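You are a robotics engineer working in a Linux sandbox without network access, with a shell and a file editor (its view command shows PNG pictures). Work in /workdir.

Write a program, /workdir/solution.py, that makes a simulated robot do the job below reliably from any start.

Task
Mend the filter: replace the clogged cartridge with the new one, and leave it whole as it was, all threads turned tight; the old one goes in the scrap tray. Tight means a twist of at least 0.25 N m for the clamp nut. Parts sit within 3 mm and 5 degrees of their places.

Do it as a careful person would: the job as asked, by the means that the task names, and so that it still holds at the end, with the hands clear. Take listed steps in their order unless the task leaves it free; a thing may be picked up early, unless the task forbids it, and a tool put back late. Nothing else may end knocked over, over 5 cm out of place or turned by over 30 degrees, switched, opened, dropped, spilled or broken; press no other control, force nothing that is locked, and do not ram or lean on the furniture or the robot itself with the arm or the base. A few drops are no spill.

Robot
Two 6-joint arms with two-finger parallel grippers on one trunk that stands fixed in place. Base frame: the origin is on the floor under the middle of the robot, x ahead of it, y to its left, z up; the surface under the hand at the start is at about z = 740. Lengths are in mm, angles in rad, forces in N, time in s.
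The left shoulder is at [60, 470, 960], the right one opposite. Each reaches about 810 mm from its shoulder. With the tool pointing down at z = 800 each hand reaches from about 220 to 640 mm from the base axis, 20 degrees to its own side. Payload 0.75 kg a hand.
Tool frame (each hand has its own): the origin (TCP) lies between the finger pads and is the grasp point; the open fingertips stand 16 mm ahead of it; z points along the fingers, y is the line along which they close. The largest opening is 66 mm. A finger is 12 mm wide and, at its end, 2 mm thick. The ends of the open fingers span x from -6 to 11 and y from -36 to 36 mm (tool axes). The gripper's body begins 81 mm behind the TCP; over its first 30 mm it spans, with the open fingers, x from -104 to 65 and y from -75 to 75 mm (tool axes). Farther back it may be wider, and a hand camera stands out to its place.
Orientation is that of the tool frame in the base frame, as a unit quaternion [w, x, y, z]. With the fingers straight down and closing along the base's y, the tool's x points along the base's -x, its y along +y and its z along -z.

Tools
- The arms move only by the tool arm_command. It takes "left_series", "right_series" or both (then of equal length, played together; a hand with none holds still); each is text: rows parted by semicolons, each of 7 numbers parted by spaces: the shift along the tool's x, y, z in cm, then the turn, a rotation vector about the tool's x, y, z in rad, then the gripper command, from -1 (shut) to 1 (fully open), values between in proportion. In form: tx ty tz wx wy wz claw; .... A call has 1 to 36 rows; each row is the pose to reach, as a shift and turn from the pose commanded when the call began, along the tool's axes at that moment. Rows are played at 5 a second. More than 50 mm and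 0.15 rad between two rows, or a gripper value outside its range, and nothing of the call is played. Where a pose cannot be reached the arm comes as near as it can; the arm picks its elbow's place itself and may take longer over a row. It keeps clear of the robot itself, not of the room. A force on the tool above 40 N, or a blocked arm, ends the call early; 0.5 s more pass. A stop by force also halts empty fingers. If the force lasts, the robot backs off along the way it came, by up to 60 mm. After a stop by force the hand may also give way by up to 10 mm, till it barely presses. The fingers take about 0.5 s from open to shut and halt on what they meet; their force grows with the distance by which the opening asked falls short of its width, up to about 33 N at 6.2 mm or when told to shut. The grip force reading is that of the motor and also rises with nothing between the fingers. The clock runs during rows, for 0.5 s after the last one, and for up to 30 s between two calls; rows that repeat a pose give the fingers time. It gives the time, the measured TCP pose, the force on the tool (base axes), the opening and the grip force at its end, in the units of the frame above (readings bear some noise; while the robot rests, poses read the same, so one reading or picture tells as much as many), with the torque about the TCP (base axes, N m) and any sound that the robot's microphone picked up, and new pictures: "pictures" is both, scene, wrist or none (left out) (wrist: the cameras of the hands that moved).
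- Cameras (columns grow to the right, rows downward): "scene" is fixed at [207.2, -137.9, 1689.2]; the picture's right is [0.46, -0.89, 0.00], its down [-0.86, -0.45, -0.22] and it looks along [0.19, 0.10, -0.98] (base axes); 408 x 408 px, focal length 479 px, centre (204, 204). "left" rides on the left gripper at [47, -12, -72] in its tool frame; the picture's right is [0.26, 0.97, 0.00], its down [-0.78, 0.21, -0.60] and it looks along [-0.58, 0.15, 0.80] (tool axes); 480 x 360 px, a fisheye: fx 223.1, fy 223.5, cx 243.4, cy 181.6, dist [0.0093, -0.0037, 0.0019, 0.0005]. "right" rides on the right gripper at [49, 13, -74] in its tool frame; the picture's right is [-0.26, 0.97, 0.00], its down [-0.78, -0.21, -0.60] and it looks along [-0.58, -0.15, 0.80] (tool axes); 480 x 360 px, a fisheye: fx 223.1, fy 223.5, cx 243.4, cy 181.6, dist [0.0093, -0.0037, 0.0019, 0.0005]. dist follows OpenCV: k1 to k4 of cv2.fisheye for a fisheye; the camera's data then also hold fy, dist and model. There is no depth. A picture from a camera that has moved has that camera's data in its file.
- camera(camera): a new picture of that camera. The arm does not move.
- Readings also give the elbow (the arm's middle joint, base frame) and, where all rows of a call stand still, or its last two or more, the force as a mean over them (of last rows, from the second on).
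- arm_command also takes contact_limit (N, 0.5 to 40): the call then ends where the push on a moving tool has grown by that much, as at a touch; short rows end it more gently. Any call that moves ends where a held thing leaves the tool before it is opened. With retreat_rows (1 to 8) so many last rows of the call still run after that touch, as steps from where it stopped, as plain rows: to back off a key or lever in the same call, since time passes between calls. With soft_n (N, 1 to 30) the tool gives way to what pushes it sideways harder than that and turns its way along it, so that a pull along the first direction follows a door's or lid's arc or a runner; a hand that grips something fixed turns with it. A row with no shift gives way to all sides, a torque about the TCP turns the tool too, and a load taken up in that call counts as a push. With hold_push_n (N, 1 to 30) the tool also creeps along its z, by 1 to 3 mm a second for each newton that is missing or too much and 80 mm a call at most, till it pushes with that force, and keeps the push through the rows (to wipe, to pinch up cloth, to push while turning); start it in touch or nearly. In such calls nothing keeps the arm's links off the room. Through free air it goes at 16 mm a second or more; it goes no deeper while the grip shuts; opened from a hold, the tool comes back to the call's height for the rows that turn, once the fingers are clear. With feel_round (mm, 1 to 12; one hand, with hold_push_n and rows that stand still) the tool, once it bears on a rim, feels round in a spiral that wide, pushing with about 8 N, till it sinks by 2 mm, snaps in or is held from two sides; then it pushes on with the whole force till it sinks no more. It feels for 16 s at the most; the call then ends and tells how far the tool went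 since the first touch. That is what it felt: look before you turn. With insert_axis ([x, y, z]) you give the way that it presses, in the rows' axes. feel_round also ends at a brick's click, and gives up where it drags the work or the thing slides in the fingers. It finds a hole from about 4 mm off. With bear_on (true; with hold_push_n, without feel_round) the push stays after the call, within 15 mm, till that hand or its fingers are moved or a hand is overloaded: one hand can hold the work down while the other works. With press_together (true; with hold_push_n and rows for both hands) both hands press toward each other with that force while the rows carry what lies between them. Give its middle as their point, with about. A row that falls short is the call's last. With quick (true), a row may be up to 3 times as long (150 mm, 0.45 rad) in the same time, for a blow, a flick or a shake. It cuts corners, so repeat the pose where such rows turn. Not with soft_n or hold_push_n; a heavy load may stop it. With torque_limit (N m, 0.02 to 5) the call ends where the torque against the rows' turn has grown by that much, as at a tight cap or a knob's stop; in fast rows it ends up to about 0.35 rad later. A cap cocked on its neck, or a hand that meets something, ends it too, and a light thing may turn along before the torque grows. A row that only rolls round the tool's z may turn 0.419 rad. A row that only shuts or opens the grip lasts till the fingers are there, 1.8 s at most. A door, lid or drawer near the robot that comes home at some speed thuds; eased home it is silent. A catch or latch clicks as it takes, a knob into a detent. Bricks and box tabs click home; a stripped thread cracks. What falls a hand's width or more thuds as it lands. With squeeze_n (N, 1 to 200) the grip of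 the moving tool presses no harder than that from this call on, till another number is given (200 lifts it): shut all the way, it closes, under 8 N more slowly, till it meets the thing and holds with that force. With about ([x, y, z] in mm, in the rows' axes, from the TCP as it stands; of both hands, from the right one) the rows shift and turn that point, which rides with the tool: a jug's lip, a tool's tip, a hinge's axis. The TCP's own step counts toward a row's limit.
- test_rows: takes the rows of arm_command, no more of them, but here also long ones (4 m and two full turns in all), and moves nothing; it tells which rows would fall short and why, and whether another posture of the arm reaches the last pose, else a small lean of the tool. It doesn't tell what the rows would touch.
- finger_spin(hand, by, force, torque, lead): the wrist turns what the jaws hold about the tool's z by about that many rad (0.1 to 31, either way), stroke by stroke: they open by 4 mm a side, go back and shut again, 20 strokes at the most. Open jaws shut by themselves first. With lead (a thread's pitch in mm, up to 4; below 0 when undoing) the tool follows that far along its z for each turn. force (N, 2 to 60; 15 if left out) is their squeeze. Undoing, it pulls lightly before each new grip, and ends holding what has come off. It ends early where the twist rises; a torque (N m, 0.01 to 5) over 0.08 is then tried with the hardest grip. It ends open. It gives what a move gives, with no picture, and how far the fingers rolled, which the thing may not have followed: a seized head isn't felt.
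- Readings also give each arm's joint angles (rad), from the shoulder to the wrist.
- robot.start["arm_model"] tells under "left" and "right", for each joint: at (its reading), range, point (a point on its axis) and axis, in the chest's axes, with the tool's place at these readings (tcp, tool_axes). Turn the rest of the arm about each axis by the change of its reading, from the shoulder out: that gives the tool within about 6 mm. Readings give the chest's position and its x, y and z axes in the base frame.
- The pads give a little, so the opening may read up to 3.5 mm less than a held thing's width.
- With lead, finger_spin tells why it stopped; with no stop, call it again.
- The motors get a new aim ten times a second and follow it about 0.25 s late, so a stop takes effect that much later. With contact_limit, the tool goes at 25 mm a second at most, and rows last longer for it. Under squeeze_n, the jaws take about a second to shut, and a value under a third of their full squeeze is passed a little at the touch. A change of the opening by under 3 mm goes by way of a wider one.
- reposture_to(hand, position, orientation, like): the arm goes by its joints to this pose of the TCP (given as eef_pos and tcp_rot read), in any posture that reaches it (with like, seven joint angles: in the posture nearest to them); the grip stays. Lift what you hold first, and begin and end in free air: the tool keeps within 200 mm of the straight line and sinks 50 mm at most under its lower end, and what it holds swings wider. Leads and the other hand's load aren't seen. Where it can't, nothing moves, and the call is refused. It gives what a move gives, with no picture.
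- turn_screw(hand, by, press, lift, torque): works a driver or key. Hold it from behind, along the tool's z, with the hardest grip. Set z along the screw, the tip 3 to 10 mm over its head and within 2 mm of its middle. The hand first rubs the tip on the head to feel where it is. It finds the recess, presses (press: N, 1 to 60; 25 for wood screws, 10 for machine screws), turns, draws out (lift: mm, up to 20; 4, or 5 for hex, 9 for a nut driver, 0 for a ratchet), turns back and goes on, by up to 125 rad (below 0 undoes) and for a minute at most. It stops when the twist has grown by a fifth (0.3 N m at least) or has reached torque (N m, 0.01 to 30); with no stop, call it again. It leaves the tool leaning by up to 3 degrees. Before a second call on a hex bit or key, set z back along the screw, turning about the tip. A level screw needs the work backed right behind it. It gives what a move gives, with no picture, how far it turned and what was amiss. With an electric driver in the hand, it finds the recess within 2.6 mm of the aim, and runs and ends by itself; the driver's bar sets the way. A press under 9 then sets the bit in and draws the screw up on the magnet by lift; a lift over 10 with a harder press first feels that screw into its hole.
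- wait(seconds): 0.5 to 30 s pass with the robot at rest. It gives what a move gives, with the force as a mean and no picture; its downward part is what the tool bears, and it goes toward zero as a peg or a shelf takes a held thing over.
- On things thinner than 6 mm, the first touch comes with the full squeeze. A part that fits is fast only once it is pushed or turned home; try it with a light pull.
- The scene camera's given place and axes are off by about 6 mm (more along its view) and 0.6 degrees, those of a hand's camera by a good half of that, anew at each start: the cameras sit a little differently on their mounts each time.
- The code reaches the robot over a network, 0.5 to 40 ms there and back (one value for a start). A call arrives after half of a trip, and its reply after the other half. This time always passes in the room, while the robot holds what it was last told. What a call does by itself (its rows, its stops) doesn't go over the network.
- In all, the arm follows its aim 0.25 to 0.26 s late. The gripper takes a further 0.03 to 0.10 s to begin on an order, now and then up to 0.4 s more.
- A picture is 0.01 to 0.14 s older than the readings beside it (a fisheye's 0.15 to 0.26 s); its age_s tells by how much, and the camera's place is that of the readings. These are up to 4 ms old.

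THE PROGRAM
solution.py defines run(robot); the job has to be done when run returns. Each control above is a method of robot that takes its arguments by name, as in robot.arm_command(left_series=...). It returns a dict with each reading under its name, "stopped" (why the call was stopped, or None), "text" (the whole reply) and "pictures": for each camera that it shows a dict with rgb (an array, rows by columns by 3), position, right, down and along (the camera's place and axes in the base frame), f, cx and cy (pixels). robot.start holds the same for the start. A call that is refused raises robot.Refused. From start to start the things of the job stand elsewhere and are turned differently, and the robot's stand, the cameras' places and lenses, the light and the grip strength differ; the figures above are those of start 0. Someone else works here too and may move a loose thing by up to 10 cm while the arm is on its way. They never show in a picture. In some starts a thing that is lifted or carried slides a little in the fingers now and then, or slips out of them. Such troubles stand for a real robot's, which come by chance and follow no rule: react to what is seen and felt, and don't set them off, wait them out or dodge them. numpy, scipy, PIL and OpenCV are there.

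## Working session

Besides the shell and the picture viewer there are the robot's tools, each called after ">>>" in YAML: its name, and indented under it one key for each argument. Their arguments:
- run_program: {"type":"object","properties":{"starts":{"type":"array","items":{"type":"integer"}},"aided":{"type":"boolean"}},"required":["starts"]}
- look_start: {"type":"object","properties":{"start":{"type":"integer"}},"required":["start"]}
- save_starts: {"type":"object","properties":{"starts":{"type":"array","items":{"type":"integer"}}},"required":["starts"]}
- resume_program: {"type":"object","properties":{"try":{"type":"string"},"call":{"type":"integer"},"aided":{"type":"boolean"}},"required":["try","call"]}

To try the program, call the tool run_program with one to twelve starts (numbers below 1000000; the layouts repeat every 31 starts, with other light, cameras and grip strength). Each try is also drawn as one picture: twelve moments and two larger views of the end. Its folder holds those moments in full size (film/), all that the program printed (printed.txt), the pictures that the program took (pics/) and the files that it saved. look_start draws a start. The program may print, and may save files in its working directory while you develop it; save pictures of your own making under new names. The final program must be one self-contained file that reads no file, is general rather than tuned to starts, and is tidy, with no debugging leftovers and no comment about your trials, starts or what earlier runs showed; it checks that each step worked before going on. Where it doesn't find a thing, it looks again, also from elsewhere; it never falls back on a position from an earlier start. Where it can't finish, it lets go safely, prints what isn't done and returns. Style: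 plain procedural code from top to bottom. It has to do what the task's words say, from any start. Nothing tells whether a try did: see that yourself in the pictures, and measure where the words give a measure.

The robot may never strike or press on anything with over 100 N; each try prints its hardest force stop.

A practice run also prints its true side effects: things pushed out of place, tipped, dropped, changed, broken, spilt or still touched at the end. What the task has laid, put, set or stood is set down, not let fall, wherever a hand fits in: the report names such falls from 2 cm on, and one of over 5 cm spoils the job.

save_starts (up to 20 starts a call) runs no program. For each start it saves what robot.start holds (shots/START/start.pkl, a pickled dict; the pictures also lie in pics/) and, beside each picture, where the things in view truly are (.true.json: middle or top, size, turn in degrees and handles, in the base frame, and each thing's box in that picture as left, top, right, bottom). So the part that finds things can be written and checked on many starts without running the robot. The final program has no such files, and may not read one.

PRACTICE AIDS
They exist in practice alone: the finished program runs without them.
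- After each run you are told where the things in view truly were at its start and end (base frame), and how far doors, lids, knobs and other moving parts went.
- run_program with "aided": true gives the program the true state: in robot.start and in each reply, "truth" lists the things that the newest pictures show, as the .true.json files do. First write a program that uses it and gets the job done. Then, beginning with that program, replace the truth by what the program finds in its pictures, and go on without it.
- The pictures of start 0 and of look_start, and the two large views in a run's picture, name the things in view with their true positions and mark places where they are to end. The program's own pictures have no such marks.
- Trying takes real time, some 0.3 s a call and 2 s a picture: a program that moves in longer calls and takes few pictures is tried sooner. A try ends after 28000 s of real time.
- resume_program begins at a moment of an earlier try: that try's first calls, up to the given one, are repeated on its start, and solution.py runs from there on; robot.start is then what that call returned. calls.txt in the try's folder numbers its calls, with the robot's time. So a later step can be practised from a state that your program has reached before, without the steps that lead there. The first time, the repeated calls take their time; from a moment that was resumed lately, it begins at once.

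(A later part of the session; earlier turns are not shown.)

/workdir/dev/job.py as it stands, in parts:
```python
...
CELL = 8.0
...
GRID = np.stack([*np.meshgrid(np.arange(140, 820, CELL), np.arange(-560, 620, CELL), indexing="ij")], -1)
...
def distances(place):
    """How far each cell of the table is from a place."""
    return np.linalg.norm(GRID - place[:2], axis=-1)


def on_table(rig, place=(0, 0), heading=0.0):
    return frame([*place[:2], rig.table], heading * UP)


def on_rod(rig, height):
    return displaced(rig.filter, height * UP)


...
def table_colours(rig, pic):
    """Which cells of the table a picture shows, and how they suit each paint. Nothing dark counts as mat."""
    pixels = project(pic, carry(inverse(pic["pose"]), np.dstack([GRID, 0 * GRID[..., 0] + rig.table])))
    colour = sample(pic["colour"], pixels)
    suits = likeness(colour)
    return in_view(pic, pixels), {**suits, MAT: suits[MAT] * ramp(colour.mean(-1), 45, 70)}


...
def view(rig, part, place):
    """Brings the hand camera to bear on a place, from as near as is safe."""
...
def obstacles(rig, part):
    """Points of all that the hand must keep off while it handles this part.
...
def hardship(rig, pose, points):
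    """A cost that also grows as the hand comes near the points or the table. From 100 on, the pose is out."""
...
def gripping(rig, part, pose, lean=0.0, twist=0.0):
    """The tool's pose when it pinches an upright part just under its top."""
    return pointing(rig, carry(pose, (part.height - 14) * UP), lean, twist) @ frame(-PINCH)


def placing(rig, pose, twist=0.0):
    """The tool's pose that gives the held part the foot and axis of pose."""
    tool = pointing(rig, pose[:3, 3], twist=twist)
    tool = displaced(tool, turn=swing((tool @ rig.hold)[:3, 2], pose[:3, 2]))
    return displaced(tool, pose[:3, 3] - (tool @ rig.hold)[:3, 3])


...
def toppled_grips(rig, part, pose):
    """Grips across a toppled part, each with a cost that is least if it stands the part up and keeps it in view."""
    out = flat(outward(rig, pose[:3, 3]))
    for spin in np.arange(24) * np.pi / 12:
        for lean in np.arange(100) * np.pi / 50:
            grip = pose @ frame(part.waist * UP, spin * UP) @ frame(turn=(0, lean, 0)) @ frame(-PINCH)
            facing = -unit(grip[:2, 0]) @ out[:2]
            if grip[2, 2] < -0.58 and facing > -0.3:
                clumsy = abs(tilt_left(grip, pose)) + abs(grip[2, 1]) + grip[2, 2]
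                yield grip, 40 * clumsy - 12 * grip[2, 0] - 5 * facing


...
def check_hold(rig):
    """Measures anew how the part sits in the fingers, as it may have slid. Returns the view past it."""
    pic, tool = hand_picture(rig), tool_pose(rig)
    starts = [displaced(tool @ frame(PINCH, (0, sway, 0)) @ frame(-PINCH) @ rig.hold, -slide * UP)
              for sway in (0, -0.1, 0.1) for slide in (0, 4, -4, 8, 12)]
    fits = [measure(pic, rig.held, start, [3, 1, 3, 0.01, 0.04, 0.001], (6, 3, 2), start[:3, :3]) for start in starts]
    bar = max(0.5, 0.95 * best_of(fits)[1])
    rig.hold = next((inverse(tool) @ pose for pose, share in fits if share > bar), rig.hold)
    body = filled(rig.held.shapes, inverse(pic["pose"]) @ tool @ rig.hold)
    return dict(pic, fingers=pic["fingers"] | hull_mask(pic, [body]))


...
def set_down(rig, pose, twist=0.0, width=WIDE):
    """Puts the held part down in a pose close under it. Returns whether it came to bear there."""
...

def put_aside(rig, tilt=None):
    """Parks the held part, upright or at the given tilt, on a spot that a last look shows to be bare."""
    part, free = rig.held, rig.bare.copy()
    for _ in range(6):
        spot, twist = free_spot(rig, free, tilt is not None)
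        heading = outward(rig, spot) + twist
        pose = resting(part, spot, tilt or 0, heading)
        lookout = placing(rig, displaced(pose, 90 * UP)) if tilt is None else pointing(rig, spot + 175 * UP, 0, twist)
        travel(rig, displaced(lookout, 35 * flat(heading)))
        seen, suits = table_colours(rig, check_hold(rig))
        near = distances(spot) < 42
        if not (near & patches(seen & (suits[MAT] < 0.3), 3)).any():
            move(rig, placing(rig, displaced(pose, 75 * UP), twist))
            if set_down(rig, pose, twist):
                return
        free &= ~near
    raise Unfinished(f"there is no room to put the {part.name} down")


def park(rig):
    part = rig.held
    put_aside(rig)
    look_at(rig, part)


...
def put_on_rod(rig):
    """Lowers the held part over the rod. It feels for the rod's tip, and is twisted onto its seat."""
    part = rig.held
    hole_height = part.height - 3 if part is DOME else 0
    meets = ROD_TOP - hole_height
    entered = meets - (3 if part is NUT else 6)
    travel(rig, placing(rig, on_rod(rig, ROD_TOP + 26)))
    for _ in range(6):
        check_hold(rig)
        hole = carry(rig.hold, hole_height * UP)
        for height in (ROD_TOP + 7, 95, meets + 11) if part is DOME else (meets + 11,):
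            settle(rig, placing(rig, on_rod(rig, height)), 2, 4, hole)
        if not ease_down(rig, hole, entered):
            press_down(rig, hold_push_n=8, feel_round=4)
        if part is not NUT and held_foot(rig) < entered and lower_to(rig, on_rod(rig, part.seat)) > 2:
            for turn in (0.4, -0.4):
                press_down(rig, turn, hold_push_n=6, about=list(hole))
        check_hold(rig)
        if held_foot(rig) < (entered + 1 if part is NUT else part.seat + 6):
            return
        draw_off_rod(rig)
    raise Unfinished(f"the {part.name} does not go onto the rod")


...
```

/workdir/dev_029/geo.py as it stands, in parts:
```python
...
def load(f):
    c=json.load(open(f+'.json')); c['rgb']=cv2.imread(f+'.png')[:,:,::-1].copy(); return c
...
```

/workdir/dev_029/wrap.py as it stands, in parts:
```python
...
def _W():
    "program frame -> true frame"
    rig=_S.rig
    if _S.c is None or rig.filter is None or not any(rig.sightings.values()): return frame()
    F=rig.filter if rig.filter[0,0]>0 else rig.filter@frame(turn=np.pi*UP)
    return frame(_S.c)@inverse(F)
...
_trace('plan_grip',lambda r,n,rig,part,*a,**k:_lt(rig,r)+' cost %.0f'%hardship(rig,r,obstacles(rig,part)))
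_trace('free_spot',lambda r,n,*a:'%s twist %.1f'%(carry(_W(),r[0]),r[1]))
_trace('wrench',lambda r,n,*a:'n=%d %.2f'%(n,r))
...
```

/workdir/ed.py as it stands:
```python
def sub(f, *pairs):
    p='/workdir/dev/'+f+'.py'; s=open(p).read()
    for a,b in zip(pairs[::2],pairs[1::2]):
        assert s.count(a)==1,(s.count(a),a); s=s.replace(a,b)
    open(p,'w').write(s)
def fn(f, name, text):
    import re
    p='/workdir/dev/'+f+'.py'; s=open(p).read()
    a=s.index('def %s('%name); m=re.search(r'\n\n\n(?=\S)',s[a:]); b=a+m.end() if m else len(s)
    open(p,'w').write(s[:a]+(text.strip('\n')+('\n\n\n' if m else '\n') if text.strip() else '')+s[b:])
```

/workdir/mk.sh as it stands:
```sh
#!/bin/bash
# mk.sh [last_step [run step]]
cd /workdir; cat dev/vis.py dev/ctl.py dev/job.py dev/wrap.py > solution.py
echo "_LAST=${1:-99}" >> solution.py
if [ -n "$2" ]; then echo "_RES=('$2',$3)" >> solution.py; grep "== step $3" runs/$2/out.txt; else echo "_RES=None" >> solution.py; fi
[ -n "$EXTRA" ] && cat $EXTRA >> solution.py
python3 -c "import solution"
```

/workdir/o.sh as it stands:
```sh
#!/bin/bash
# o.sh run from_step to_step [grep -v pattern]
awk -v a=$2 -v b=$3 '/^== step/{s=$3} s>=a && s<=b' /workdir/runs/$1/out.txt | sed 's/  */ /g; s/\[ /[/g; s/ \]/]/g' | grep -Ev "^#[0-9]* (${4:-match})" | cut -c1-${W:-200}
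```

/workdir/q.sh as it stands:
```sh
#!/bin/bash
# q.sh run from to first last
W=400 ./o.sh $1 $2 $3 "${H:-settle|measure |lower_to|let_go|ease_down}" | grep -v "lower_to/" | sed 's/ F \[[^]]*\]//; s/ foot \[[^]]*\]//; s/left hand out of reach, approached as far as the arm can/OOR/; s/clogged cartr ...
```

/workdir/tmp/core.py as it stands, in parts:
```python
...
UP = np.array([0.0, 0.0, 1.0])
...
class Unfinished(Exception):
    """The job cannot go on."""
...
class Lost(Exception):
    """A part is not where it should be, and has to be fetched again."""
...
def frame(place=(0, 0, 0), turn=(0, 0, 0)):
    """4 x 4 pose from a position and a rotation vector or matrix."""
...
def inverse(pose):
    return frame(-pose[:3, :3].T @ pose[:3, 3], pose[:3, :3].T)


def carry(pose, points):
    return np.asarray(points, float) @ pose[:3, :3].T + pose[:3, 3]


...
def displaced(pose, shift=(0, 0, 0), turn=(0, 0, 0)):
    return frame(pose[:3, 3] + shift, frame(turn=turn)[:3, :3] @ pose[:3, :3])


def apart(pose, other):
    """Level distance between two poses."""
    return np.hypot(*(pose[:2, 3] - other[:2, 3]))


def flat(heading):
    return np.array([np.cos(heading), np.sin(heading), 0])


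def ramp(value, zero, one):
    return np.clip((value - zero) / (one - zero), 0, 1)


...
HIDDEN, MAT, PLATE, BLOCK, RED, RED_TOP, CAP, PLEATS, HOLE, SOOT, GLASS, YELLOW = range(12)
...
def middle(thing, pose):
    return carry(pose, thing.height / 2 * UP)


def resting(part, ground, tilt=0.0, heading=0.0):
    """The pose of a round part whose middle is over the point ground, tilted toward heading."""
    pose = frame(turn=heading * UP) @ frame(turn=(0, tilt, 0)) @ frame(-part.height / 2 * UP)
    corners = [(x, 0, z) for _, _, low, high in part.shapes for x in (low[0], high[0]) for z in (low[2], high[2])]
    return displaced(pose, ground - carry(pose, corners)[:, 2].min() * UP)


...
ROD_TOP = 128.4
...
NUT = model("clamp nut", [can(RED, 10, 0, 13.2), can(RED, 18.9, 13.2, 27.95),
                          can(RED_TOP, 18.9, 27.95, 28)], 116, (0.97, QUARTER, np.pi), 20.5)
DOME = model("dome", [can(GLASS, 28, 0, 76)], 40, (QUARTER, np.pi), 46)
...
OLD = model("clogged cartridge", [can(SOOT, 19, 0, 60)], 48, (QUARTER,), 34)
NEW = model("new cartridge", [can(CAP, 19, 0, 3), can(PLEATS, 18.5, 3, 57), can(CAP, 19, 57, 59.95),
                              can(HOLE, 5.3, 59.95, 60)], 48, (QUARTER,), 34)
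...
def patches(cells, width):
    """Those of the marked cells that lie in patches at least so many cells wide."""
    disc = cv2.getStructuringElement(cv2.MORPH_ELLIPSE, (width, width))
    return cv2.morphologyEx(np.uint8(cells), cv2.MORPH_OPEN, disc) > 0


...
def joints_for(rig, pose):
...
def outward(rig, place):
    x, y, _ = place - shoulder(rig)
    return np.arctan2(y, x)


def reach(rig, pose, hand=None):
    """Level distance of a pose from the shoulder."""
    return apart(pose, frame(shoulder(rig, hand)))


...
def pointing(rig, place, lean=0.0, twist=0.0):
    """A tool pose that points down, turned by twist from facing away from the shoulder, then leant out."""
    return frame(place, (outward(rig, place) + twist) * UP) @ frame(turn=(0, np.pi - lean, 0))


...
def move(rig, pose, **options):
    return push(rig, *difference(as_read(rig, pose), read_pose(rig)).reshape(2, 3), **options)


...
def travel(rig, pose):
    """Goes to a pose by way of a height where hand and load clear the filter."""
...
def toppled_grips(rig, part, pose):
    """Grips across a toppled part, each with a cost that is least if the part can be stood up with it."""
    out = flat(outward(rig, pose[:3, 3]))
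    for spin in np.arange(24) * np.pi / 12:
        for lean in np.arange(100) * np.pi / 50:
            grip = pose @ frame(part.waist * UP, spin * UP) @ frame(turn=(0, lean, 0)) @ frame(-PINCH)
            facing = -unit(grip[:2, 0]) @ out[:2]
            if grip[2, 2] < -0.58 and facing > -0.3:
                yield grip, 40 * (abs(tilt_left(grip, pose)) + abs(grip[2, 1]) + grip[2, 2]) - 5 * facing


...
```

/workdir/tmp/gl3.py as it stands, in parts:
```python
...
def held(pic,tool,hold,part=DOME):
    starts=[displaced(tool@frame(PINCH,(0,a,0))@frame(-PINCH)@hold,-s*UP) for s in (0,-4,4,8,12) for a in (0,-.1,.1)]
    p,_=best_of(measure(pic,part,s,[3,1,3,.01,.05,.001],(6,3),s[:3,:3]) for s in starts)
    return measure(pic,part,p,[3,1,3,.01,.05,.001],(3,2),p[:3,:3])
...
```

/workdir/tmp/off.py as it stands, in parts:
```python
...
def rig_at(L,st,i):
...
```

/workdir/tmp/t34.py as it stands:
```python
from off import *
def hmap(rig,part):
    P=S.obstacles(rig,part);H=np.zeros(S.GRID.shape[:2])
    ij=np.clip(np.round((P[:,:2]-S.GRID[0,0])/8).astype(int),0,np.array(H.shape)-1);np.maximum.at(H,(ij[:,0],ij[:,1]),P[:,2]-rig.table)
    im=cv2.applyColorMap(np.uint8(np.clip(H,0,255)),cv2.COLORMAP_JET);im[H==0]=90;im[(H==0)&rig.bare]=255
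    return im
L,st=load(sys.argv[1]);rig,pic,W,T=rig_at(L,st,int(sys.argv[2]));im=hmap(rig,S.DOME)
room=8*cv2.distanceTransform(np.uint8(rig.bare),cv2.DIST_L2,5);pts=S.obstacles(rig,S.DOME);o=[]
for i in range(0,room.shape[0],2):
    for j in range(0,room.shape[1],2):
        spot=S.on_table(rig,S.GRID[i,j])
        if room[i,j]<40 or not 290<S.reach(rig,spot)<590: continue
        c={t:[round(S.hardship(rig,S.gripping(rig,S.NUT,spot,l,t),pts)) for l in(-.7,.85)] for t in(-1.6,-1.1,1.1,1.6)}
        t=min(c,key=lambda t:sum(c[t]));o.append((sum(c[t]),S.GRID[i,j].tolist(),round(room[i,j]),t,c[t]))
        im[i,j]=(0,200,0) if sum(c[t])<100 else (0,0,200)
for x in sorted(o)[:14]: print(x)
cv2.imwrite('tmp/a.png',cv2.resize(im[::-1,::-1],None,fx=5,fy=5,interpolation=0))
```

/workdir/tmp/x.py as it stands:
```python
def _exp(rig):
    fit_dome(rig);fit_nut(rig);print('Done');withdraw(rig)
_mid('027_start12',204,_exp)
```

```bash
cd /workdir && grep -v "settle\|measure \|ease_down\|lower_to\|let_go" runs/031_start12/out.txt | sed 's/ F \[[^]]*\]//; s/ foot \[[^]]*\]//; s/  */ /g' | cut -c1-150 | awk '/^#79 /{p=1} p' | head -70
```

```text
#79 search 0.91 dome at [ 303.3 -283.2 776.9] tilt 0 hd 0 err [-11.7 -2.2 7.9] tilt 90
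#82 recognise 0.66 dome at [ 317.7 -281.3 766.7] tilt 90 hd -162 err [ 2.7 -0.3 -2.3] tilt 90
#82 plan_grip lean 0.44 twist -0.33 stretch 397 cost 10
#86 recognise 0.36 dome at [ 314.8 -283.4 767.1] tilt 90 hd -169 err [-0.2 -2.4 -1.9] tilt 90
#91 look_again dome at [ 314.8 -284.6 768.1] tilt 90 hd -165 err [-0.2 -3.6 -0.9] tilt 90
#92 close_on t397 tcp [ 310.5 -284.7 777. ] ax [-23.9 -4.6] op 56.8
#92 free_spot [ 284. -208. 738.9] twist 1.1
#97 check_hold [-39.5 0.4 -5.6] [51.6 -0.2] dome at [ 268.8 -168.6 909.8] tilt 116 hd -66 err [-1.2 -2.6 3.8] tilt 115
#105 plan_grip lean 0.88 twist 1.14 stretch 314 cost 10
#110 recognise 0.41 dome at [ 283.9 -211.2 768.6] tilt 90 hd -68 err [-1.1 -5.2 -0.4] tilt 90
#115 look_again RAISED the dome is not where it was t428 tcp [ 284.9 -226.3 775. ] ax [-16.7 40.8] op 66.0
Trying again: the dome is not where it was.
#121 seat_gap inf [285.0, -206.0, 768.0]
#124 recognise 0.50 dome at [ 286.6 -202.9 766.8] tilt 90 hd -67 err [ 1.6 3.1 -1.2] tilt 90
#124 plan_grip lean 0.88 twist 1.15 stretch 320 cost 11
#128 recognise 0.20 dome at [ 276.9 -190.5 767.7] tilt 90 hd 112 err [-8.1 15.5 -0.3] tilt 90
#128 recognise 0.20 dome at [ 276.9 -190.5 767.7] tilt 90 hd 112 err [-8.1 15.5 -0.3] tilt 90
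#128 recognise 0.20 dome at [ 276.9 -190.5 767.7] tilt 90 hd 112 err [-8.1 15.5 -0.3] tilt 90
#130 look_again dome at [ 285.7 -212.2 768.2] tilt 90 hd -68 err [ 0.7 -6.2 0.2] tilt 90
#136 look_again RAISED the dome is not where it was t454 tcp [ 286.7 -227.4 776. ] ax [-17.1 40.7] op 66.0
Trying again: the dome is not where it was.
#142 seat_gap inf [285.0, -206.0, 768.0]
#145 recognise 0.43 dome at [ 284.9 -203.7 766.9] tilt 90 hd 115 err [-0.1 2.3 -1.1] tilt 90
#145 plan_grip lean 0.75 twist 1.10 stretch 437 cost 35
#149 recognise 0.61 dome at [ 280.7 -206.2 766.9] tilt 90 hd 113 err [-4.3 -0.2 -1.1] tilt 90
#154 look_again dome at [ 279.7 -208.6 767.3] tilt 90 hd 112 err [-5.3 -2.6 -0.7] tilt 90
#156 close_on t480 tcp [ 274.9 -196.1 773.7] ax [ 14.8 -36.3] op 55.7
#156 free_spot [ 284. -208. 738.9] twist 1.1
#161 check_hold [31. 0.1 44.8] [-39.6 -0.1] dome at [ 272.5 -177.4 904.8] tilt 43 hd 113 err [-1.5 -1.4 2.8] tilt 137
#167 plan_grip lean 0.00 twist 0.00 stretch 346 cost 0
#173 recognise 0.47 dome at [ 281.6 -200.4 777.4] tilt 180 hd -50 err [-0.4 1.6 -0.6] tilt 179
#173 plan_grip lean 0.76 twist 0.94 stretch 449 cost 29
#178 recognise 0.73 dome at [ 277.4 -201.5 777.6] tilt 180 hd -17 err [-4.6 0.5 -0.4] tilt 179
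#183 look_again dome at [ 275.9 -203.2 778.2] tilt 179 hd 17 err [-6.1 -1.2 0.2] tilt 179
#184 close_on t519 tcp [ 274.7 -198.4 778.4] ax [ 10.4 -38. ] op 56.4
#184 free_spot [ 284. -208. 738.9] twist 1.1
#189 check_hold [ 29.6 0. -23.9] [-39.4 -0. ] dome at [ 270.3 -177.9 917.4] tilt 135 hd 111 err [ 2.3 -9.9 14.4] tilt 135
#195 plan_grip lean 0.75 twist 1.06 stretch 435 cost 34
#200 recognise 0.58 dome at [ 271.7 -188.9 766.6] tilt 90 hd 114 err [-4.3 -0.9 -2.4] tilt 90
#200 plan_grip lean 0.79 twist 1.28 stretch 475 cost 35
#203 recognise 0.58 dome at [ 271.8 -189.1 766.5] tilt 90 hd 114 err [-4.2 -1.1 -2.5] tilt 90
#208 look_again dome at [ 270.9 -191. 766.5] tilt 90 hd 115 err [-5.1 -3. -2.5] tilt 90
#209 close_on t553 tcp [ 267.5 -177.7 774.9] ax [ 6.2 -40.3] op 55.8
#209 free_spot [ 284. -208. 738.9] twist 1.1
#214 check_hold [31.2 0.2 42.4] [-41.3 -0.1] dome at [ 272.1 -177.7 906.2] tilt 45 hd 113 err [-1.9 -1.7 3.2] tilt 46
#221 plan_grip lean 0.00 twist 0.00 stretch 346 cost 0
#227 recognise 0.62 dome at [ 281.4 -202.2 777.5] tilt 0 hd 131 err [-0.6 -0.2 -0.5] tilt 0
#232 look_again dome at [ 280.4 -203.1 777.4] tilt 0 hd 177 err [-1.6 -1.1 -0.6] tilt 0
#234 close_on t586 tcp [ 279.6 -201.9 811.4] ax [0.1 0.2] op 55.8
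#234 free_spot [268. 48. 738.9] twist 0.0
#240 check_hold [ 1. 0.1 70.7] [-0.2 -0.2] dome at [282.8 83. 868.6] tilt 5 hd -109 err [-0.2 -0. -1.4] tilt 5
#250 recognise 0.84 dome at [267.5 47.5 776.4] tilt 0 hd -51 err [-0.5 1.5 -1.6] tilt 0
#253 plan_grip lean 0.04 twist 0.00 stretch 465 cost 1
#257 recognise 0.85 dome at [269.9 48.1 776.9] tilt 0 hd -57 err [ 1.9 2.1 -1.1] tilt 0
#265 look_again dome at [270.1 47.5 777.5] tilt 1 hd -39 err [ 2.1 1.5 -0.5] tilt 0
#267 close_on t625 tcp [270.3 46.8 811.3] ax [ 0.9 -2.2] op 56.3
#272 check_hold [ 4.4 -0.2 77.3] [-2.4 0.2] dome at [418.9 59.1 940.6] tilt 2 hd 101 err [ 2.9 0.1 -1.4] tilt 2
#287 check_hold [ 4.7 -0.4 77.2] [-2.6 0.3] dome at [416.8 60. 819.7] tilt 1 hd -27 err [ 1.8 0. -1.3] tilt 0
#287 put_on_rod t644 tcp [417.8 59. 859. ] ax [ 1.5 -1.5] op 55.4
#291 seat_gap -0.4 [415.0, 60.0, 818.0]
#291 plan_grip lean 0.00 twist 0.00 stretch 414 cost 0
#296 recognise 0.95 clamp nut at [394.4 226.3 752.7] tilt 0 hd 6 err [ 5.4 0.3 -1.3] tilt 0
#302 look_again clamp nut at [394.4 225.8 752.5] tilt 0 hd 107 err [ 5.4 -0.2 -1.5] tilt 0
#306 close_on t664 tcp [394.1 226.7 761.6] ax [ 0. -0.] op 36.5
#310 check_hold [-0.6 -0.1 23.3] [0.1 0. ] clamp nut at [420.8 58.2 919.9] tilt 1 hd 173 err [ 2.8 0.2 -1.1] tilt 1
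#320 check_hold [ 0.5 -0.1 24.8] [ 0. -0.1] clamp nut at [417.4 59.8 876.3] tilt 0 hd 131 err [ 2.4 -0.2 -0.7] tilt 0
#320 put_on_rod t676 tcp [417.8 59.6 887.1] ax [ 0. -0.2] op 36.1
#323 seat_gap 7.2 [415.0, 60.0, 877.0]
#328 close_on t684 tcp [417.1 58.7 885.1] ax [-0.2 0.1] op 36.5
#334 close_on t695 tcp [416.7 59.9 878.8] ax [-0.1 0. ] op 35.4
```

```bash
cd /workdir && cp -r dev dev_031 && python3 - <<'E'
from ed import *
sub('job','''    """Grips across a toppled part, each with a cost that is least if it stands the part up and keeps it in view."""''',
'''    """Grips across a toppled part, each with a cost that is least if the part can be stood up with it.

    A camera that hangs under the hand looks along the table and hardly makes out the dome."""''',
'''                yield grip, 40 * clumsy - 12 * grip[2, 0] - 5 * facing
''','''                blind = ramp(-grip[2, 0], 0.3, 0.7) if part is DOME else 0
                yield grip, 40 * clumsy + 75 * blind - 5 * facing
''',
'''    """Parks the held part, upright or at the given tilt, on a spot that a last look shows to be bare."""
''','''    """Parks the held part, upright or at the given tilt, on a spot that a last look shows to be bare.

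    A part that tilts backward is swung round, so that the next grip has the camera on top."""
''',
'''        heading = outward(rig, spot) + twist
''','''        if tilt is not None and tilt < 0:
            twist -= np.copysign(np.pi, twist)
        heading = outward(rig, spot) + twist
''')
E
cat > tmp/s1.py <<'E'
_SCEN=[[('DOME','table',30,(0,0),0.8)],[('DOME','table',30,(0,0),-0.8)],[('DOME','table',45,(0,0),-0.5),('NUT','table',45,(0,0),0)],
[('DOME','table',90,(0,0),0.1)],
[('NEW','table',30,(0,0),-0.8)],[('NEW','table',30,(0,0),0.7),('NUT','table',35,(0,0),0.6)]]
E
cat tmp/drop.py tmp/s1.py > tmp/x.py; rm -rf tmp/slots; mkdir tmp/slots; chmod 777 tmp/slots; EXTRA=tmp/x.py ./mk.sh
```

```text
(no output)
```

>>> run_program:
  starts: [43,44,45,46,47,50]
  aided: true

```text
start 43: the program ran to its end; ended at 473 s after 376 calls; force stops 0; side effects: none; picture: runs/032_start43/film.png
truly, at the start (base frame, mm): new cartridge middle [514.0, -12.0, 770.0], turned 98.0 degrees; filter dome middle [415.0, 60.0, 818.0], turned -90.0 degrees; clamp nut middle [415.0, 60.0, 870.0], turned -90.0 degrees; clogged cartridge middle [415.0, 60.0, 818.0], turned -90.0 degrees; scrap top [415.0, -120.0, 744.0], turned -90.0 degrees; scrap tray middle [415.0, -120.0, 757.0], turned -90.0 degrees; green hose plug middle [250.0, 409.0, 748.0], turned 90.0 degrees; blue hose plug middle [290.0, 409.0, 748.0], turned 90.0 degrees; white hose plug middle [330.0, 409.0, 748.0], turned 90.0 degrees; red hose plug middle [370.0, 409.0, 748.0], turned 90.0 degrees
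truly, at the end (base frame, mm): new cartridge middle [415.0, 60.0, 818.0], turned 117.0 degrees; filter dome middle [416.0, 60.0, 818.0], turned 8.0 degrees; clamp nut middle [415.0, 60.0, 870.0], turned -140.0 degrees; clogged cartridge middle [377.0, -98.0, 774.0], turned -103.0 degrees; scrap top [415.0, -120.0, 744.0], turned -90.0 degrees; orange work t-shirt middle [359.0, -459.0, 782.0], its own corners (two of the hem, then the upper outer ends) [[404.0, -364.0, 742.0], [257.0, -430.0, 742.0], [264.0, -481.0, 753.0], [408.0, -425.0, 741.0]], the middle of its top edge [264.0, -498.0, 742.0], 13% lying open; yellow hose plug middle [410.0, 409.0, 748.0], turned 90.0 degrees; scrap tray middle [415.0, -120.0, 757.0], turned -90.0 degrees
Trying FORCED DOME table 30 0.8 ([255.0, 93.0, 769.0], 90)
Trying again: the dome slipped out of the fingers.
Done: the filter is whole and tight, and the clogged cartridge is in the tray.

start 44: the program ran to its end; ended at 450 s after 350 calls; force stops 0; side effects: none; picture: runs/032_start44/film.png
truly, at the start (base frame, mm): new cartridge middle [487.0, 90.0, 770.0], turned 79.0 degrees; filter dome middle [415.0, -40.0, 818.0], turned -90.0 degrees; clamp nut middle [415.0, -40.0, 870.0], turned -90.0 degrees; clogged cartridge middle [415.0, -40.0, 818.0], turned -90.0 degrees; scrap top [415.0, -220.0, 744.0], turned -90.0 degrees; scrap tray middle [415.0, -220.0, 757.0], turned -90.0 degrees; white hose plug middle [330.0, 309.0, 748.0], turned 90.0 degrees; red hose plug middle [370.0, 309.0, 748.0], turned 90.0 degrees; blue hose plug middle [290.0, 309.0, 748.0], turned 90.0 degrees; yellow hose plug middle [410.0, 309.0, 748.0], turned 90.0 degrees; green hose plug middle [250.0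, 309.0, 748.0], turned 90.0 degrees; filter leaflet middle [657.0, 51.0, 873.0], turned -86.0 degrees; orange work t-shirt middle [359.0, -559.0, 782.0], its own corners (two of the hem, then the upper outer ends) [[404.0, -464.0, 742.0], [257.0, -530.0, 742.0], [264.0, -581.0, 753.0], [408.0, -525.0, 741.0]], the middle of its top edge [264.0, -598.0, 742.0], 13% lying open
truly, at the end (base frame, mm): new cartridge middle [416.0, -40.0, 818.0], turned 75.0 degrees; filter dome middle [415.0, -41.0, 818.0], turned -45.0 degrees; clamp nut middle [415.0, -40.0, 870.0], turned -143.0 degrees; clogged cartridge middle [415.0, -220.0, 774.0], turned -104.0 degrees; scrap top [415.0, -220.0, 744.0], turned -90.0 degrees; green hose plug middle [250.0, 309.0, 748.0], turned 90.0 degrees; blue hose plug middle [290.0, 309.0, 748.0], turned 90.0 degrees; white hose plug middle [330.0, 309.0, 748.0], turned 90.0 degrees; red hose plug middle [370.0, 309.0, 748.0], turned 90.0 degrees; yellow hose plug middle [410.0, 309.0, 748.0], turned 90.0 degrees; scrap tray middle [415.0, -220.0, 757.0], turned -90.0 degrees; orange work t-shirt middle [359.0, -559.0, 782.0], its own corners (two of the hem, then the upper outer ends) [[404.0, -464.0, 742.0], [257.0, -530.0, 742.0], [264.0, -581.0, 753.0], [408.0, -525.0, 741.0]], the middle of its top edge [264.0, -598.0, 742.0], 13% lying open
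Trying FORCED DOME table 45 -0.5 ([323.0, -42.0, 778.0], 0)
Trying again: the dome slipped out of the fingers.
Trying FORCED NUT table 45 0 ([276.0, 39.0, 754.0], 0)
Trying again: the clamp nut slipped out of the fingers.
Done: the filter is whole and tight, and the clogged cartridge is in the tray.

start 45: the program ran to its end; ended at 450 s after 379 calls; force stops 0; side effects: none; picture: runs/032_start45/film.png
truly, at the start (base frame, mm): new cartridge middle [520.0, 69.0, 770.0], turned -3.0 degrees; filter dome middle [415.0, 60.0, 818.0], turned -90.0 degrees; clamp nut middle [415.0, 60.0, 870.0], turned -90.0 degrees; clogged cartridge middle [415.0, 60.0, 818.0], turned -90.0 degrees; scrap top [415.0, -120.0, 744.0], turned -90.0 degrees; red hose plug middle [370.0, 409.0, 748.0], turned 90.0 degrees; white hose plug middle [330.0, 409.0, 748.0], turned 90.0 degrees; yellow hose plug middle [410.0, 409.0, 748.0], turned 90.0 degrees; scrap tray middle [415.0, -120.0, 757.0], turned -90.0 degrees; blue hose plug middle [290.0, 409.0, 748.0], turned 90.0 degrees; green hose plug middle [250.0, 409.0, 748.0], turned 90.0 degrees; filter leaflet middle [730.0, 173.0, 873.0], turned -82.0 degrees
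truly, at the end (base frame, mm): new cartridge middle [439.0, 325.0, 770.0], turned 26.0 degrees; filter dome middle [283.0, 65.0, 778.0], turned -101.0 degrees; clamp nut middle [387.0, 226.0, 754.0], turned -105.0 degrees; clogged cartridge middle [378.0, -101.0, 774.0], turned -105.0 degrees; scrap top [415.0, -120.0, 744.0], turned -90.0 degrees; orange work t-shirt middle [359.0, -459.0, 782.0], its own corners (two of the hem, then the upper outer ends) [[404.0, -364.0, 742.0], [257.0, -430.0, 742.0], [264.0, -481.0, 753.0], [408.0, -425.0, 741.0]], the middle of its top edge [264.0, -498.0, 742.0], 13% lying open; green hose plug middle [250.0, 409.0, 748.0], turned 90.0 degrees; blue hose plug middle [290.0, 409.0, 748.0], turned 90.0 degrees; white hose plug middle [330.0, 409.0, 748.0], turned 90.0 degrees; red hose plug middle [370.0, 409.0, 748.0], turned 90.0 degrees; yellow hose plug middle [410.0, 409.0, 748.0], turned 90.0 degrees; scrap tray middle [415.0, -120.0, 757.0], turned -90.0 degrees
Trying again: the clogged cartridge slipped out of the fingers.
Trying FORCED NEW table 30 0.7 ([511.0, 74.0, 770.0], 0)
Stopped: the new cartridge does not go onto the rod. Not done: fit the new cartridge; put the dome back; screw

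start 46: the program ran to its end; ended at 507 s after 400 calls; force stops 0; side effects: none; picture: runs/032_start46/film.png
truly, at the start (base frame, mm): new cartridge middle [409.0, 229.0, 770.0], turned -26.0 degrees; filter dome middle [415.0, 60.0, 818.0], turned -90.0 degrees; clamp nut middle [415.0, 60.0, 870.0], turned -90.0 degrees; clogged cartridge middle [415.0, 60.0, 818.0], turned -90.0 degrees; scrap top [415.0, -120.0, 744.0], turned -90.0 degrees; scrap tray middle [415.0, -120.0, 757.0], turned -90.0 degrees; white hose plug middle [330.0, 409.0, 748.0], turned 90.0 degrees; red hose plug middle [370.0, 409.0, 748.0], turned 90.0 degrees; blue hose plug middle [290.0, 409.0, 748.0], turned 90.0 degrees; yellow hose plug middle [410.0, 409.0, 748.0], turned 90.0 degrees; green hose plug middle [250.0, 409.0, 748.0], turned 90.0 degrees; filter leaflet middle [667.0, 135.0, 873.0], turned -99.0 degrees
truly, at the end (base frame, mm): new cartridge middle [416.0, 60.0, 818.0], turned -31.0 degrees; filter dome middle [414.0, 61.0, 818.0], turned 5.0 degrees; clamp nut middle [415.0, 60.0, 870.0], turned -133.0 degrees; clogged cartridge middle [377.0, -97.0, 774.0], turned -102.0 degrees; scrap top [415.0, -120.0, 744.0], turned -90.0 degrees; orange work t-shirt middle [359.0, -459.0, 782.0], its own corners (two of the hem, then the upper outer ends) [[404.0, -363.0, 742.0], [257.0, -430.0, 742.0], [264.0, -481.0, 753.0], [408.0, -425.0, 741.0]], the middle of its top edge [264.0, -498.0, 742.0], 13% lying open; white hose plug middle [330.0, 409.0, 748.0], turned 90.0 degrees; red hose plug middle [370.0, 409.0, 748.0], turned 90.0 degrees; yellow hose plug middle [410.0, 409.0, 748.0], turned 90.0 degrees; scrap tray middle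 [415.0, -120.0, 757.0], turned -90.0 degrees
Trying FORCED DOME table 90 0.1 ([249.0, 215.0, 769.0], 90)
Trying again: the dome slipped out of the fingers.
Trying again: the dome slipped out of the fingers.
Done: the filter is whole and tight, and the clogged cartridge is in the tray.

start 47: the program ran to its end; ended at 513 s after 401 calls; force stops 0; side effects: none; picture: runs/032_start47/film.png
truly, at the start (base frame, mm): new cartridge middle [345.0, 229.0, 770.0], turned -152.0 degrees; filter dome middle [415.0, 110.0, 818.0], turned -90.0 degrees; clamp nut middle [415.0, 110.0, 870.0], turned -90.0 degrees; clogged cartridge middle [415.0, 110.0, 818.0], turned -90.0 degrees; scrap top [415.0, -70.0, 744.0], turned -90.0 degrees; scrap tray middle [415.0, -70.0, 757.0], turned -90.0 degrees; orange work t-shirt middle [359.0, -409.0, 782.0], its own corners (two of the hem, then the upper outer ends) [[404.0, -314.0, 742.0], [257.0, -380.0, 742.0], [264.0, -431.0, 753.0], [408.0, -375.0, 741.0]], the middle of its top edge [264.0, -448.0, 742.0], 13% lying open; blue hose plug middle [290.0, 459.0, 748.0], turned 90.0 degrees; white hose plug middle [330.0, 459.0, 748.0], turned 90.0 degrees; green hose plug middle [250.0, 459.0, 748.0], turned 90.0 degrees
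truly, at the end (base frame, mm): new cartridge middle [414.0, 111.0, 818.0], turned -155.0 degrees; filter dome middle [415.0, 110.0, 818.0], turned -171.0 degrees; clamp nut middle [415.0, 110.0, 870.0], turned -147.0 degrees; clogged cartridge middle [406.0, -61.0, 774.0], turned -102.0 degrees; scrap top [415.0, -70.0, 744.0], turned -90.0 degrees; orange work t-shirt middle [359.0, -409.0, 782.0], its own corners (two of the hem, then the upper outer ends) [[404.0, -314.0, 742.0], [257.0, -380.0, 742.0], [264.0, -431.0, 753.0], [408.0, -375.0, 741.0]], the middle of its top edge [264.0, -448.0, 742.0], 13% lying open; green hose plug middle [250.0, 459.0, 748.0], turned 90.0 degrees; blue hose plug middle [290.0, 459.0, 748.0], turned 90.0 degrees; white hose plug middle [330.0, 459.0, 748.0], turned 90.0 degrees; red hose plug middle [370.0, 459.0, 748.0], turned 90.0 degrees; yellow hose plug middle [410.0, 459.0, 748.0], turned 90.0 degrees
Trying FORCED DOME table 30 -0.8 ([277.0, 61.0, 769.0], 90)
Trying again: the dome slipped out of the fingers.
Done: the filter is whole and tight, and the clogged cartridge is in the tray.

start 50: the program ran to its end; ended at 256 s after 196 calls; force stops 0; side effects: none; picture: runs/032_start50/film.png
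truly, at the start (base frame, mm): new cartridge middle [445.0, 82.0, 770.0], turned 31.0 degrees; filter dome middle [415.0, -40.0, 818.0], turned -90.0 degrees; clamp nut middle [415.0, -40.0, 870.0], turned -90.0 degrees; clogged cartridge middle [415.0, -40.0, 818.0], turned -90.0 degrees; scrap top [415.0, -220.0, 744.0], turned -90.0 degrees; scrap tray middle [415.0, -220.0, 757.0], turned -90.0 degrees; white hose plug middle [330.0, 309.0, 748.0], turned 90.0 degrees; red hose plug middle [370.0, 309.0, 748.0], turned 90.0 degrees; blue hose plug middle [290.0, 309.0, 748.0], turned 90.0 degrees; yellow hose plug middle [410.0, 309.0, 748.0], turned 90.0 degrees; green hose plug middle [250.0, 309.0, 748.0], turned 90.0 degrees; filter leaflet middle [730.0, 76.0, 873.0], turned -102.0 degrees; orange work t-shirt middle [359.0, -559.0, 782.0], its own corners (two of the hem, then the upper outer ends) [[404.0, -464.0, 742.0], [257.0, -530.0, 742.0], [264.0, -581.0, 753.0], [408.0, -525.0, 741.0]], the middle of its top edge [264.0, -598.0, 742.0], 13% lying open
truly, at the end (base frame, mm): new cartridge middle [458.0, 75.0, 759.0], turned -60.0 degrees; filter dome middle [288.0, -67.0, 778.0], turned -86.0 degrees; clamp nut middle [282.0, 62.0, 754.0], turned -100.0 degrees; clogged cartridge middle [413.0, -221.0, 774.0], turned -106.0 degrees; scrap top [415.0, -220.0, 744.0], turned -90.0 degrees; green hose plug middle [250.0, 309.0, 748.0], turned 90.0 degrees; blue hose plug middle [290.0, 309.0, 748.0], turned 90.0 degrees; white hose plug middle [330.0, 309.0, 748.0], turned 90.0 degrees; red hose plug middle [370.0, 309.0, 748.0], turned 90.0 degrees; yellow hose plug middle [410.0, 309.0, 748.0], turned 90.0 degrees; scrap tray middle [415.0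, -220.0, 757.0], turned -90.0 degrees; orange work t-shirt middle [359.0, -559.0, 782.0], its own corners (two of the hem, then the upper outer ends) [[404.0, -464.0, 742.0], [257.0, -530.0, 742.0], [264.0, -581.0, 753.0], [408.0, -525.0, 741.0]], the middle of its top edge [264.0, -598.0, 742.0], 13% lying open
Trying FORCED NEW table 30 -0.8 ([456.0, 74.0, 759.0], 90)
Trying again: the new cartridge slipped out of the fingers.
Stopped: there is no room to put the new cartridge down. Not done: fit the new cartridge; put the dome back; s
```

```bash
cd /workdir && ./q.sh 032_start45 3 4 1 34; echo; ./q.sh 032_start50 4 4 1 22; sed -i 's/S.DOME);o=\[\]/rig.held or S.NEW);o=[]/; s/hmap(rig,S.DOME)$/hmap(rig,S.NEW)/' tmp/t34.py; python3 - <<'E'
import pickle
print(list(pickle.load(open('/workdir/runs/032_start50/states.pkl','rb')))[-3:])
E
```

```text
== step 3 scrap_old_cartridge call 131 t 171.2
#131 plan_grip lean 0.44 twist 0.00 stretch 460 cost 0
#139 close_on t181 tcp [412 62 841] ax [16 -18] op 36.1
#141 draw_off_rod RAISED the OLD slipped out of the fingers t183 tcp [408 66 874] ax [15 -17] op 27.1
Trying again: the OLD slipped out of the fingers.
#147 seat_gap -0 [414.0, 59.0, 818]
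#147 plan_grip lean 0.44 twist 0.00 stretch 460 cost 0
#154 close_on t198 tcp [411 61 840] ax [16 -18] op 36.2
#159 draw_off_rod t203 tcp [409 60 950] ax [16 -18] op 36.2
#163 check_hold [18 0 51] [-25 -0] OLD at [383 -100 839] tilt 0 hd -91 err [1 -3 5] tilt 1
#172 look_again OLD at [377 -103 774] tilt 0 hd -34 err [-0 -2 0] tilt 0
== step 4 fit_new_cartridge call 172 t 217.8
#172 plan_grip lean 0.16 twist 0.00 stretch 583 cost 9
#177 recognise 0.90 NEW at [520 68 769] tilt 0 hd -38 err [0 -0 -0] tilt 0
#182 look_again NEW at [520 68 769] tilt 0 hd 141 err [0 -1 -0] tilt 0
#185 close_on t232 tcp [520 68 792] ax [7 -5] op 36.5
 #187 transfer/fetch/push ['OOR: row 2 (row 2: joint 2 at its end (1 is at the shoulder); short by 2 mm and 0.122 rad)'] t234 tcp 
Trying FORCED NEW table 30 0 ([511.0, 74.0, 770], 0)
#194 check_hold [7 0 52] [-8 -0] NEW at [418 56 934] tilt 1 hd 154 err [0 -1 20] tilt 7
#209 press_down t258 tcp [420 56 861] ax [9 -4] op 36.0
#210 press_down t260 tcp [418 54 861] ax [7 -8] op 36.0
#212 check_hold [7 0 52] [-8 -0] NEW at [419 53 838] tilt 2 hd 121 err [3 -5 20] tilt 0
#216 draw_off_rod t266 tcp [418 55 946] ax [7 -8] op 36.1
#218 check_hold [7 0 52] [-8 -0] NEW at [419 54 924] tilt 2 hd 124 err [3 -4 19] tilt 1
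#232 press_down t283 tcp [420 56 860] ax [9 -4] op 35.9
#233 press_down t284 tcp [418 54 860] ax [7 -8] op 35.9
#235 check_hold [7 0 52] [-8 -0] NEW at [419 53 838] tilt 2 hd 130 err [3 -5 20] tilt 0
#239 draw_off_rod t290 tcp [419 55 945] ax [7 -8] op 35.9
#241 check_hold [7 0 52] [-8 -0] NEW at [420 53 923] tilt 3 hd 129 err [3 -4 20] tilt 1
#255 press_down t308 tcp [421 57 860] ax [9 -5] op 35.8
#256 press_down t310 tcp [419 55 860] ax [7 -9] op 35.8
#258 check_hold [7 0 52] [-8 -0] NEW at [419 53 837] tilt 3 hd 123 err [3 -5 19] tilt 0
#262 draw_off_rod t315 tcp [420 53 945] ax [7 -9] op 35.8
#264 check_hold [7 0 52] [-8 -0] NEW at [421 52 923] tilt 3 hd 125 err [3 -4 19] tilt 1

== step 4 fit_new_cartridge call 151 t 201.5
#151 plan_grip lean 0.64 twist -0.40 stretch 571 cost 12
#156 recognise 0.70 NEW at [444 81 770] tilt 0 hd 138 err [-0 -0 0] tilt 0
#162 look_again NEW at [448 82 770] tilt 0 hd -124 err [3 0 0] tilt 0
#165 close_on t216 tcp [442 80 791] ax [29 16] op 36.8
Trying FORCED NEW table 30 -0 ([456.0, 74.0, 759], 90)
#171 put_on_rod RAISED the NEW slipped out of the fingers t225 tcp [458 74 947] ax [50 27] op 26.9
Trying again: the NEW slipped out of the fingers.
#175 seat_gap inf [456.0, 74.0, 759]
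#178 recognise 0.54 NEW at [458 76 759] tilt 90 hd -151 err [2 2 0] tilt 90
#178 plan_grip lean 0.50 twist -0.39 stretch 592 cost 45
#183 recognise 0.55 NEW at [457 74 759] tilt 90 hd 30 err [1 0 0] tilt 90
#189 look_again NEW at [457 74 760] tilt 91 hd 30 err [1 -0 1] tilt 90
#191 close_on t246 tcp [457 73 768] ax [23 13] op 36.7
#191 free_spot RAISED there is no room to put the NEW down t246 tcp [457 73 768] ax [23 13] op 36.7
Stopped: there is no room to put the NEW down Not done: fit the new cartridge; put the dome back; screw the NUT tight.
#191 free_spot RAISED there is no room to put the NEW down t246 tcp [457 73 768] ax [23 13] op 36.7
Letting go on the spot: there is no room to put the NEW down.
 #192 withdraw/push row 4 (right hand): touch t248 tcp [458 75 768] ax [23 14] op 36.7
[178, 183, 189]
```

```bash
cd /workdir && python3 - <<'E'
from ed import *
fn('job','free_spot','''
def roomy_spots(rig, free):
    """Places within reach among the free cells of the table, each with a cost, the handiest first."""
    room = CELL * cv2.distanceTransform(np.uint8(free), cv2.DIST_L2, 5)
    for thing in (NUT, DOME, OLD, NEW):
        if thing.name in rig.places:
            room = np.minimum(room, distances(middle(thing, rig.places[thing.name])) - 45)
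    spots = []
    for place, gap in zip(GRID[::2, ::2].reshape(-1, 2), room[::2, ::2].flat):
        spot = on_table(rig, place)
        if gap >= 40 and 290 < reach(rig, spot) < 590:
            far = apart(spot, rig.filter) / 20 + max(0, reach(rig, spot, rig.worker) - 590) / 3
            spots.append((max(0, 95 - gap) ** 2 / 100 + far, spot))
    return sorted(spots, key=lambda option: option[0])


def free_spot(rig, free, tilt):
    """A resting pose for the held part, and the twist of the hand there.

    A part that stays tilted is laid so that the next grip can lean far over it, with the camera on top."""
    points, best = obstacles(rig, rig.held), (np.inf, None, None)
    for bother, spot in roomy_spots(rig, free):
        for twist in [0] if tilt is None else np.linspace(-2.1, 2.1, 9):
            next_twist = twist - np.copysign(np.pi, twist) if tilt and tilt < 0 else twist
            if bother >= best[0] or tilt and abs(next_twist) > 1.7:
                continue
            pose = resting(rig.held, spot[:3, 3], tilt or 0, outward(rig, spot[:3, 3]) + twist)
            costs = [hardship(rig, placing(rig, pose, twist), points) + 3 * abs(twist)]
            if tilt:
                costs.append(hardship(rig, gripping(rig, NUT, spot, -0.72, next_twist), points))
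            if max(costs) < 100 and bother + sum(costs) < best[0]:
                best = bother + sum(costs), pose, twist
    if best[1] is None:
        raise Unfinished(f"there is no room to put the {rig.held.name} down")
    return best[1:]
''')
fn('job','put_aside','''
def put_aside(rig, tilt=None):
    """Parks the held part, upright or at the given tilt, on a spot that a last look shows to be bare."""
    part, free = rig.held, rig.bare.copy()
    for _ in range(6):
        pose, twist = free_spot(rig, free, tilt)
        spot = on_table(rig, middle(part, pose))[:3, 3]
        lookout = placing(rig, displaced(pose, 90 * UP)) if tilt is None else pointing(rig, spot + 175 * UP, 0, twist)
        travel(rig, displaced(lookout, 35 * flat(outward(rig, spot) + twist)))
        seen, suits = table_colours(rig, check_hold(rig))
        near = distances(spot) < 42
        if not (near & patches(seen & (suits[MAT] < 0.3), 3)).any():
            move(rig, placing(rig, displaced(pose, 75 * UP), twist))
            if set_down(rig, pose, twist):
                return
        free &= ~near
    raise Unfinished(f"there is no room to put the {part.name} down")
''')
sub('job','for slide in (0, 4, -4, 8, 12)]','for slide in (0, 4, -4, 8, 12, 17)]',
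'''    travel(rig, placing(rig, on_rod(rig, ROD_TOP + 26)))
    for _ in range(6):''','''    travel(rig, placing(rig, on_rod(rig, ROD_TOP + 26)))
    for _ in range(3):''',
'''    raise Unfinished(f"the {part.name} does not go onto the rod")''','''    put_aside(rig)
    raise Lost(f"the {part.name} does not go onto the rod with this grip")''')
sub('wrap','''(carry(_W(),r[0]),r[1])''','''(carry(_W(),r[0][:3,3]),r[1])''')
E
cat > tmp/t36.py <<'E'
from off import *
import time
for run,i,part in(('032_start50',189,S.NEW),('030_start12',213,S.DOME),('032_start47',None,S.DOME)):
    L,st=load(run);i=i or [k for k in st if 'fit_dome' in L[k][1] and 'put_aside' in L[k][1]][0];rig,pic,W,T=rig_at(L,st,i);rig.held=part;rig.places.pop(part.name,0)
    for tilt,lean in((None,0),(S.QUARTER,.5),(S.QUARTER,.8),(-S.QUARTER,-.45),(0,.83),(0,-.7)):
        sp=np.array([300,0,740.]);p=S.resting(part,sp,tilt or 0,S.outward(rig,sp));tool=S.pointing(rig,S.carry(p,part.waist*S.UP),lean)@S.frame(-S.PINCH);rig.hold=S.inverse(tool)@p
        t=time.time()
        try: p,tw=S.free_spot(rig,rig.bare.copy(),tilt);print(run,tilt,lean,np.round(S.middle(part,p)),'%.2f cost %.0f %.1fs'%(tw,S.hardship(rig,S.placing(rig,p,tw),S.obstacles(rig,part)),time.time()-t),np.round(S.joints_for(rig,S.placing(rig,p,tw)),1))
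        except S.Unfinished as e: print(run,tilt,lean,e)
L,st=load('032_start45')
for i in (194,212,218):
    rig,pic,W,T=rig_at(L,st,i);S.hand_picture=lambda r:pic;rig.held=S.NEW;S.check_hold(rig);print(rig.hold[:3,3])
E
python3 tmp/t36.py;  cat runs/02[57]*/out.txt | awk '/== step/{s=$4;n=0} /check_hold/{n++} /^#[0-9]* put_on_rod/{print s,n;n=0}' | sort | uniq -c
```

```text
032_start50 None 0 [ 588. -256.  768.] 0.00 cost 0 0.1s [ 0.4  1.   0.9 -0.   1.3 -0. ]
032_start50 1.5707963267948966 0.5 [ 588. -240.  757.] 1.58 cost 7 1.7s [ 0.2  1.2  0.7  0.5  1.4 -1.8]
032_start50 1.5707963267948966 0.8 [ 364. -368.  757.] 0.00 cost 85 1.8s [ 0.3  0.5  2.7 -3.1  0.8  3.1]
032_start50 -1.5707963267948966 -0.45 [ 556. -176.  757.] 1.58 cost 40 1.0s [ 0.7  1.1  0.7 -0.5  1.4 -1.3]
032_start50 0 0.83 [ 588. -208.  768.] 1.05 cost 9 0.4s [ 0.2  1.   1.2  1.   1.  -1.9]
032_start50 0 -0.7 [ 604. -288.  768.] 1.58 cost 12 0.7s [ 0.6  1.2  0.7 -0.7  1.5 -1.2]
030_start12 None 0 [268.  16. 777.] 0.00 cost 1 0.0s [ 1.2  0.8  1.2 -0.   1.1 -0. ]
030_start12 1.5707963267948966 0.5 [268. -64. 767.] 0.52 cost 18 1.0s [ 1.   0.5  2.   0.9  0.4 -1.5]
030_start12 1.5707963267948966 0.8 [ 252. -112.  767.] 0.52 cost 67 2.0s [ 0.8  0.5  2.3  2.   0.6 -2.7]
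030_start12 -1.5707963267948966 -0.45 [316. -32. 767.] -2.10 cost 17 0.8s [0.9 0.7 1.5 0.6 0.8 1.5]
030_start12 0 0.83 [268.  48. 777.] 1.05 cost 1 0.2s [ 0.9  0.9  1.4  1.   1.  -2. ]
030_start12 0 -0.7 [252.  64. 777.] -2.10 cost 2 0.3s [1.  0.9 1.3 0.9 0.9 1.4]
032_start47 None 0 [284.  48. 779.] 0.00 cost 0 0.0s [ 1.1  0.6  1.5  0.   1.  -0. ]
032_start47 1.5707963267948966 0.5 [364. 288. 769.] 1.05 cost 0 1.8s [ 0.8  0.4  2.2 -0.9  0.6  2.1]
032_start47 1.5707963267948966 0.8 [348. 288. 769.] -1.58 cost 0 2.0s [ 0.2  0.6  2.   0.8  1.1 -2.5]
032_start47 -1.5707963267948966 -0.45 [332. 272. 769.] -1.58 cost 0 1.1s [ 0.9  0.4  2.1 -0.6  0.8 -0.9]
032_start47 0 0.83 [348. 272. 779.] -1.58 cost 0 0.5s [ 0.2  0.6  2.   0.8  1.2 -2.6]
032_start47 0 -0.7 [268. 192. 779.] -0.52 cost 0 0.2s [ 1.1  0.7  1.6 -0.2  1.5 -0.3]
[ 9.99  0.39 72.59]
[ 7.66  0.   52.3 ]
[17.77  0.45 68.66]
      3 fit_dome 0
     19 fit_dome 2
      1 fit_dome 4
     21 fit_new_cartridge 2
     20 fit_nut 2
```

```bash
cd /workdir && python3 - <<'E'
import pickle,glob
for r in sorted(glob.glob('runs/025*')):
    L=pickle.load(open(r+'/log.pkl','rb'));n=int(r.split('start')[1])
    print(n%31,[t['centre'][:2] for t in L[0][3]['truth'] if t['name'] in('clamp nut','new cartridge')],end='; ')
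E
cat > tmp/s1.py <<'E'
_SCEN=[[('DOME','table',30,(0,0),0.8)],[('DOME','table',30,(0,0),-0.8)],[('DOME','table',110,(0,0),0)],
[('NEW','table',50,(0,0),-0.8),('DOME','table',90,(0,0),0.1)],
[('NEW','table',80,(0,0),0),('NUT','table',60,(0,0),0.6)],[('DOME','rod',5,(-60,30),0),('NUT','table',90,(0,0),0)]]
E
cat tmp/drop.py tmp/s1.py > tmp/x.py; rm -rf tmp/slots; mkdir tmp/slots; chmod 777 tmp/slots; EXTRA=tmp/x.py ./mk.sh
```

```text
8 [[523.0, 199.0], [465.0, 60.0]]; 10 [[463.0, 299.0], [465.0, 60.0]]; 1 [[294.0, 209.0], [415.0, 110.0]]; 3 [[461.0, 250.0], [415.0, 60.0]]; 4 [[456.0, 169.0], [415.0, 60.0]]; 5 [[516.0, 50.0], [415.0, 110.0]]; 6 [[490.0, 107.0], [415.0, 60.0]]; 7 [[531.0, 301.0], [465.0, 110.0]]; 8 [[523.0, 199.0], [465.0, 60.0]]; 9 [[304.0, 130.0], [415.0, 60.0]]; 11 [[432.0, 185.0], [415.0, 60.0]]; 4 [[456.0, 169.0], [415.0, 60.0]]; 
```

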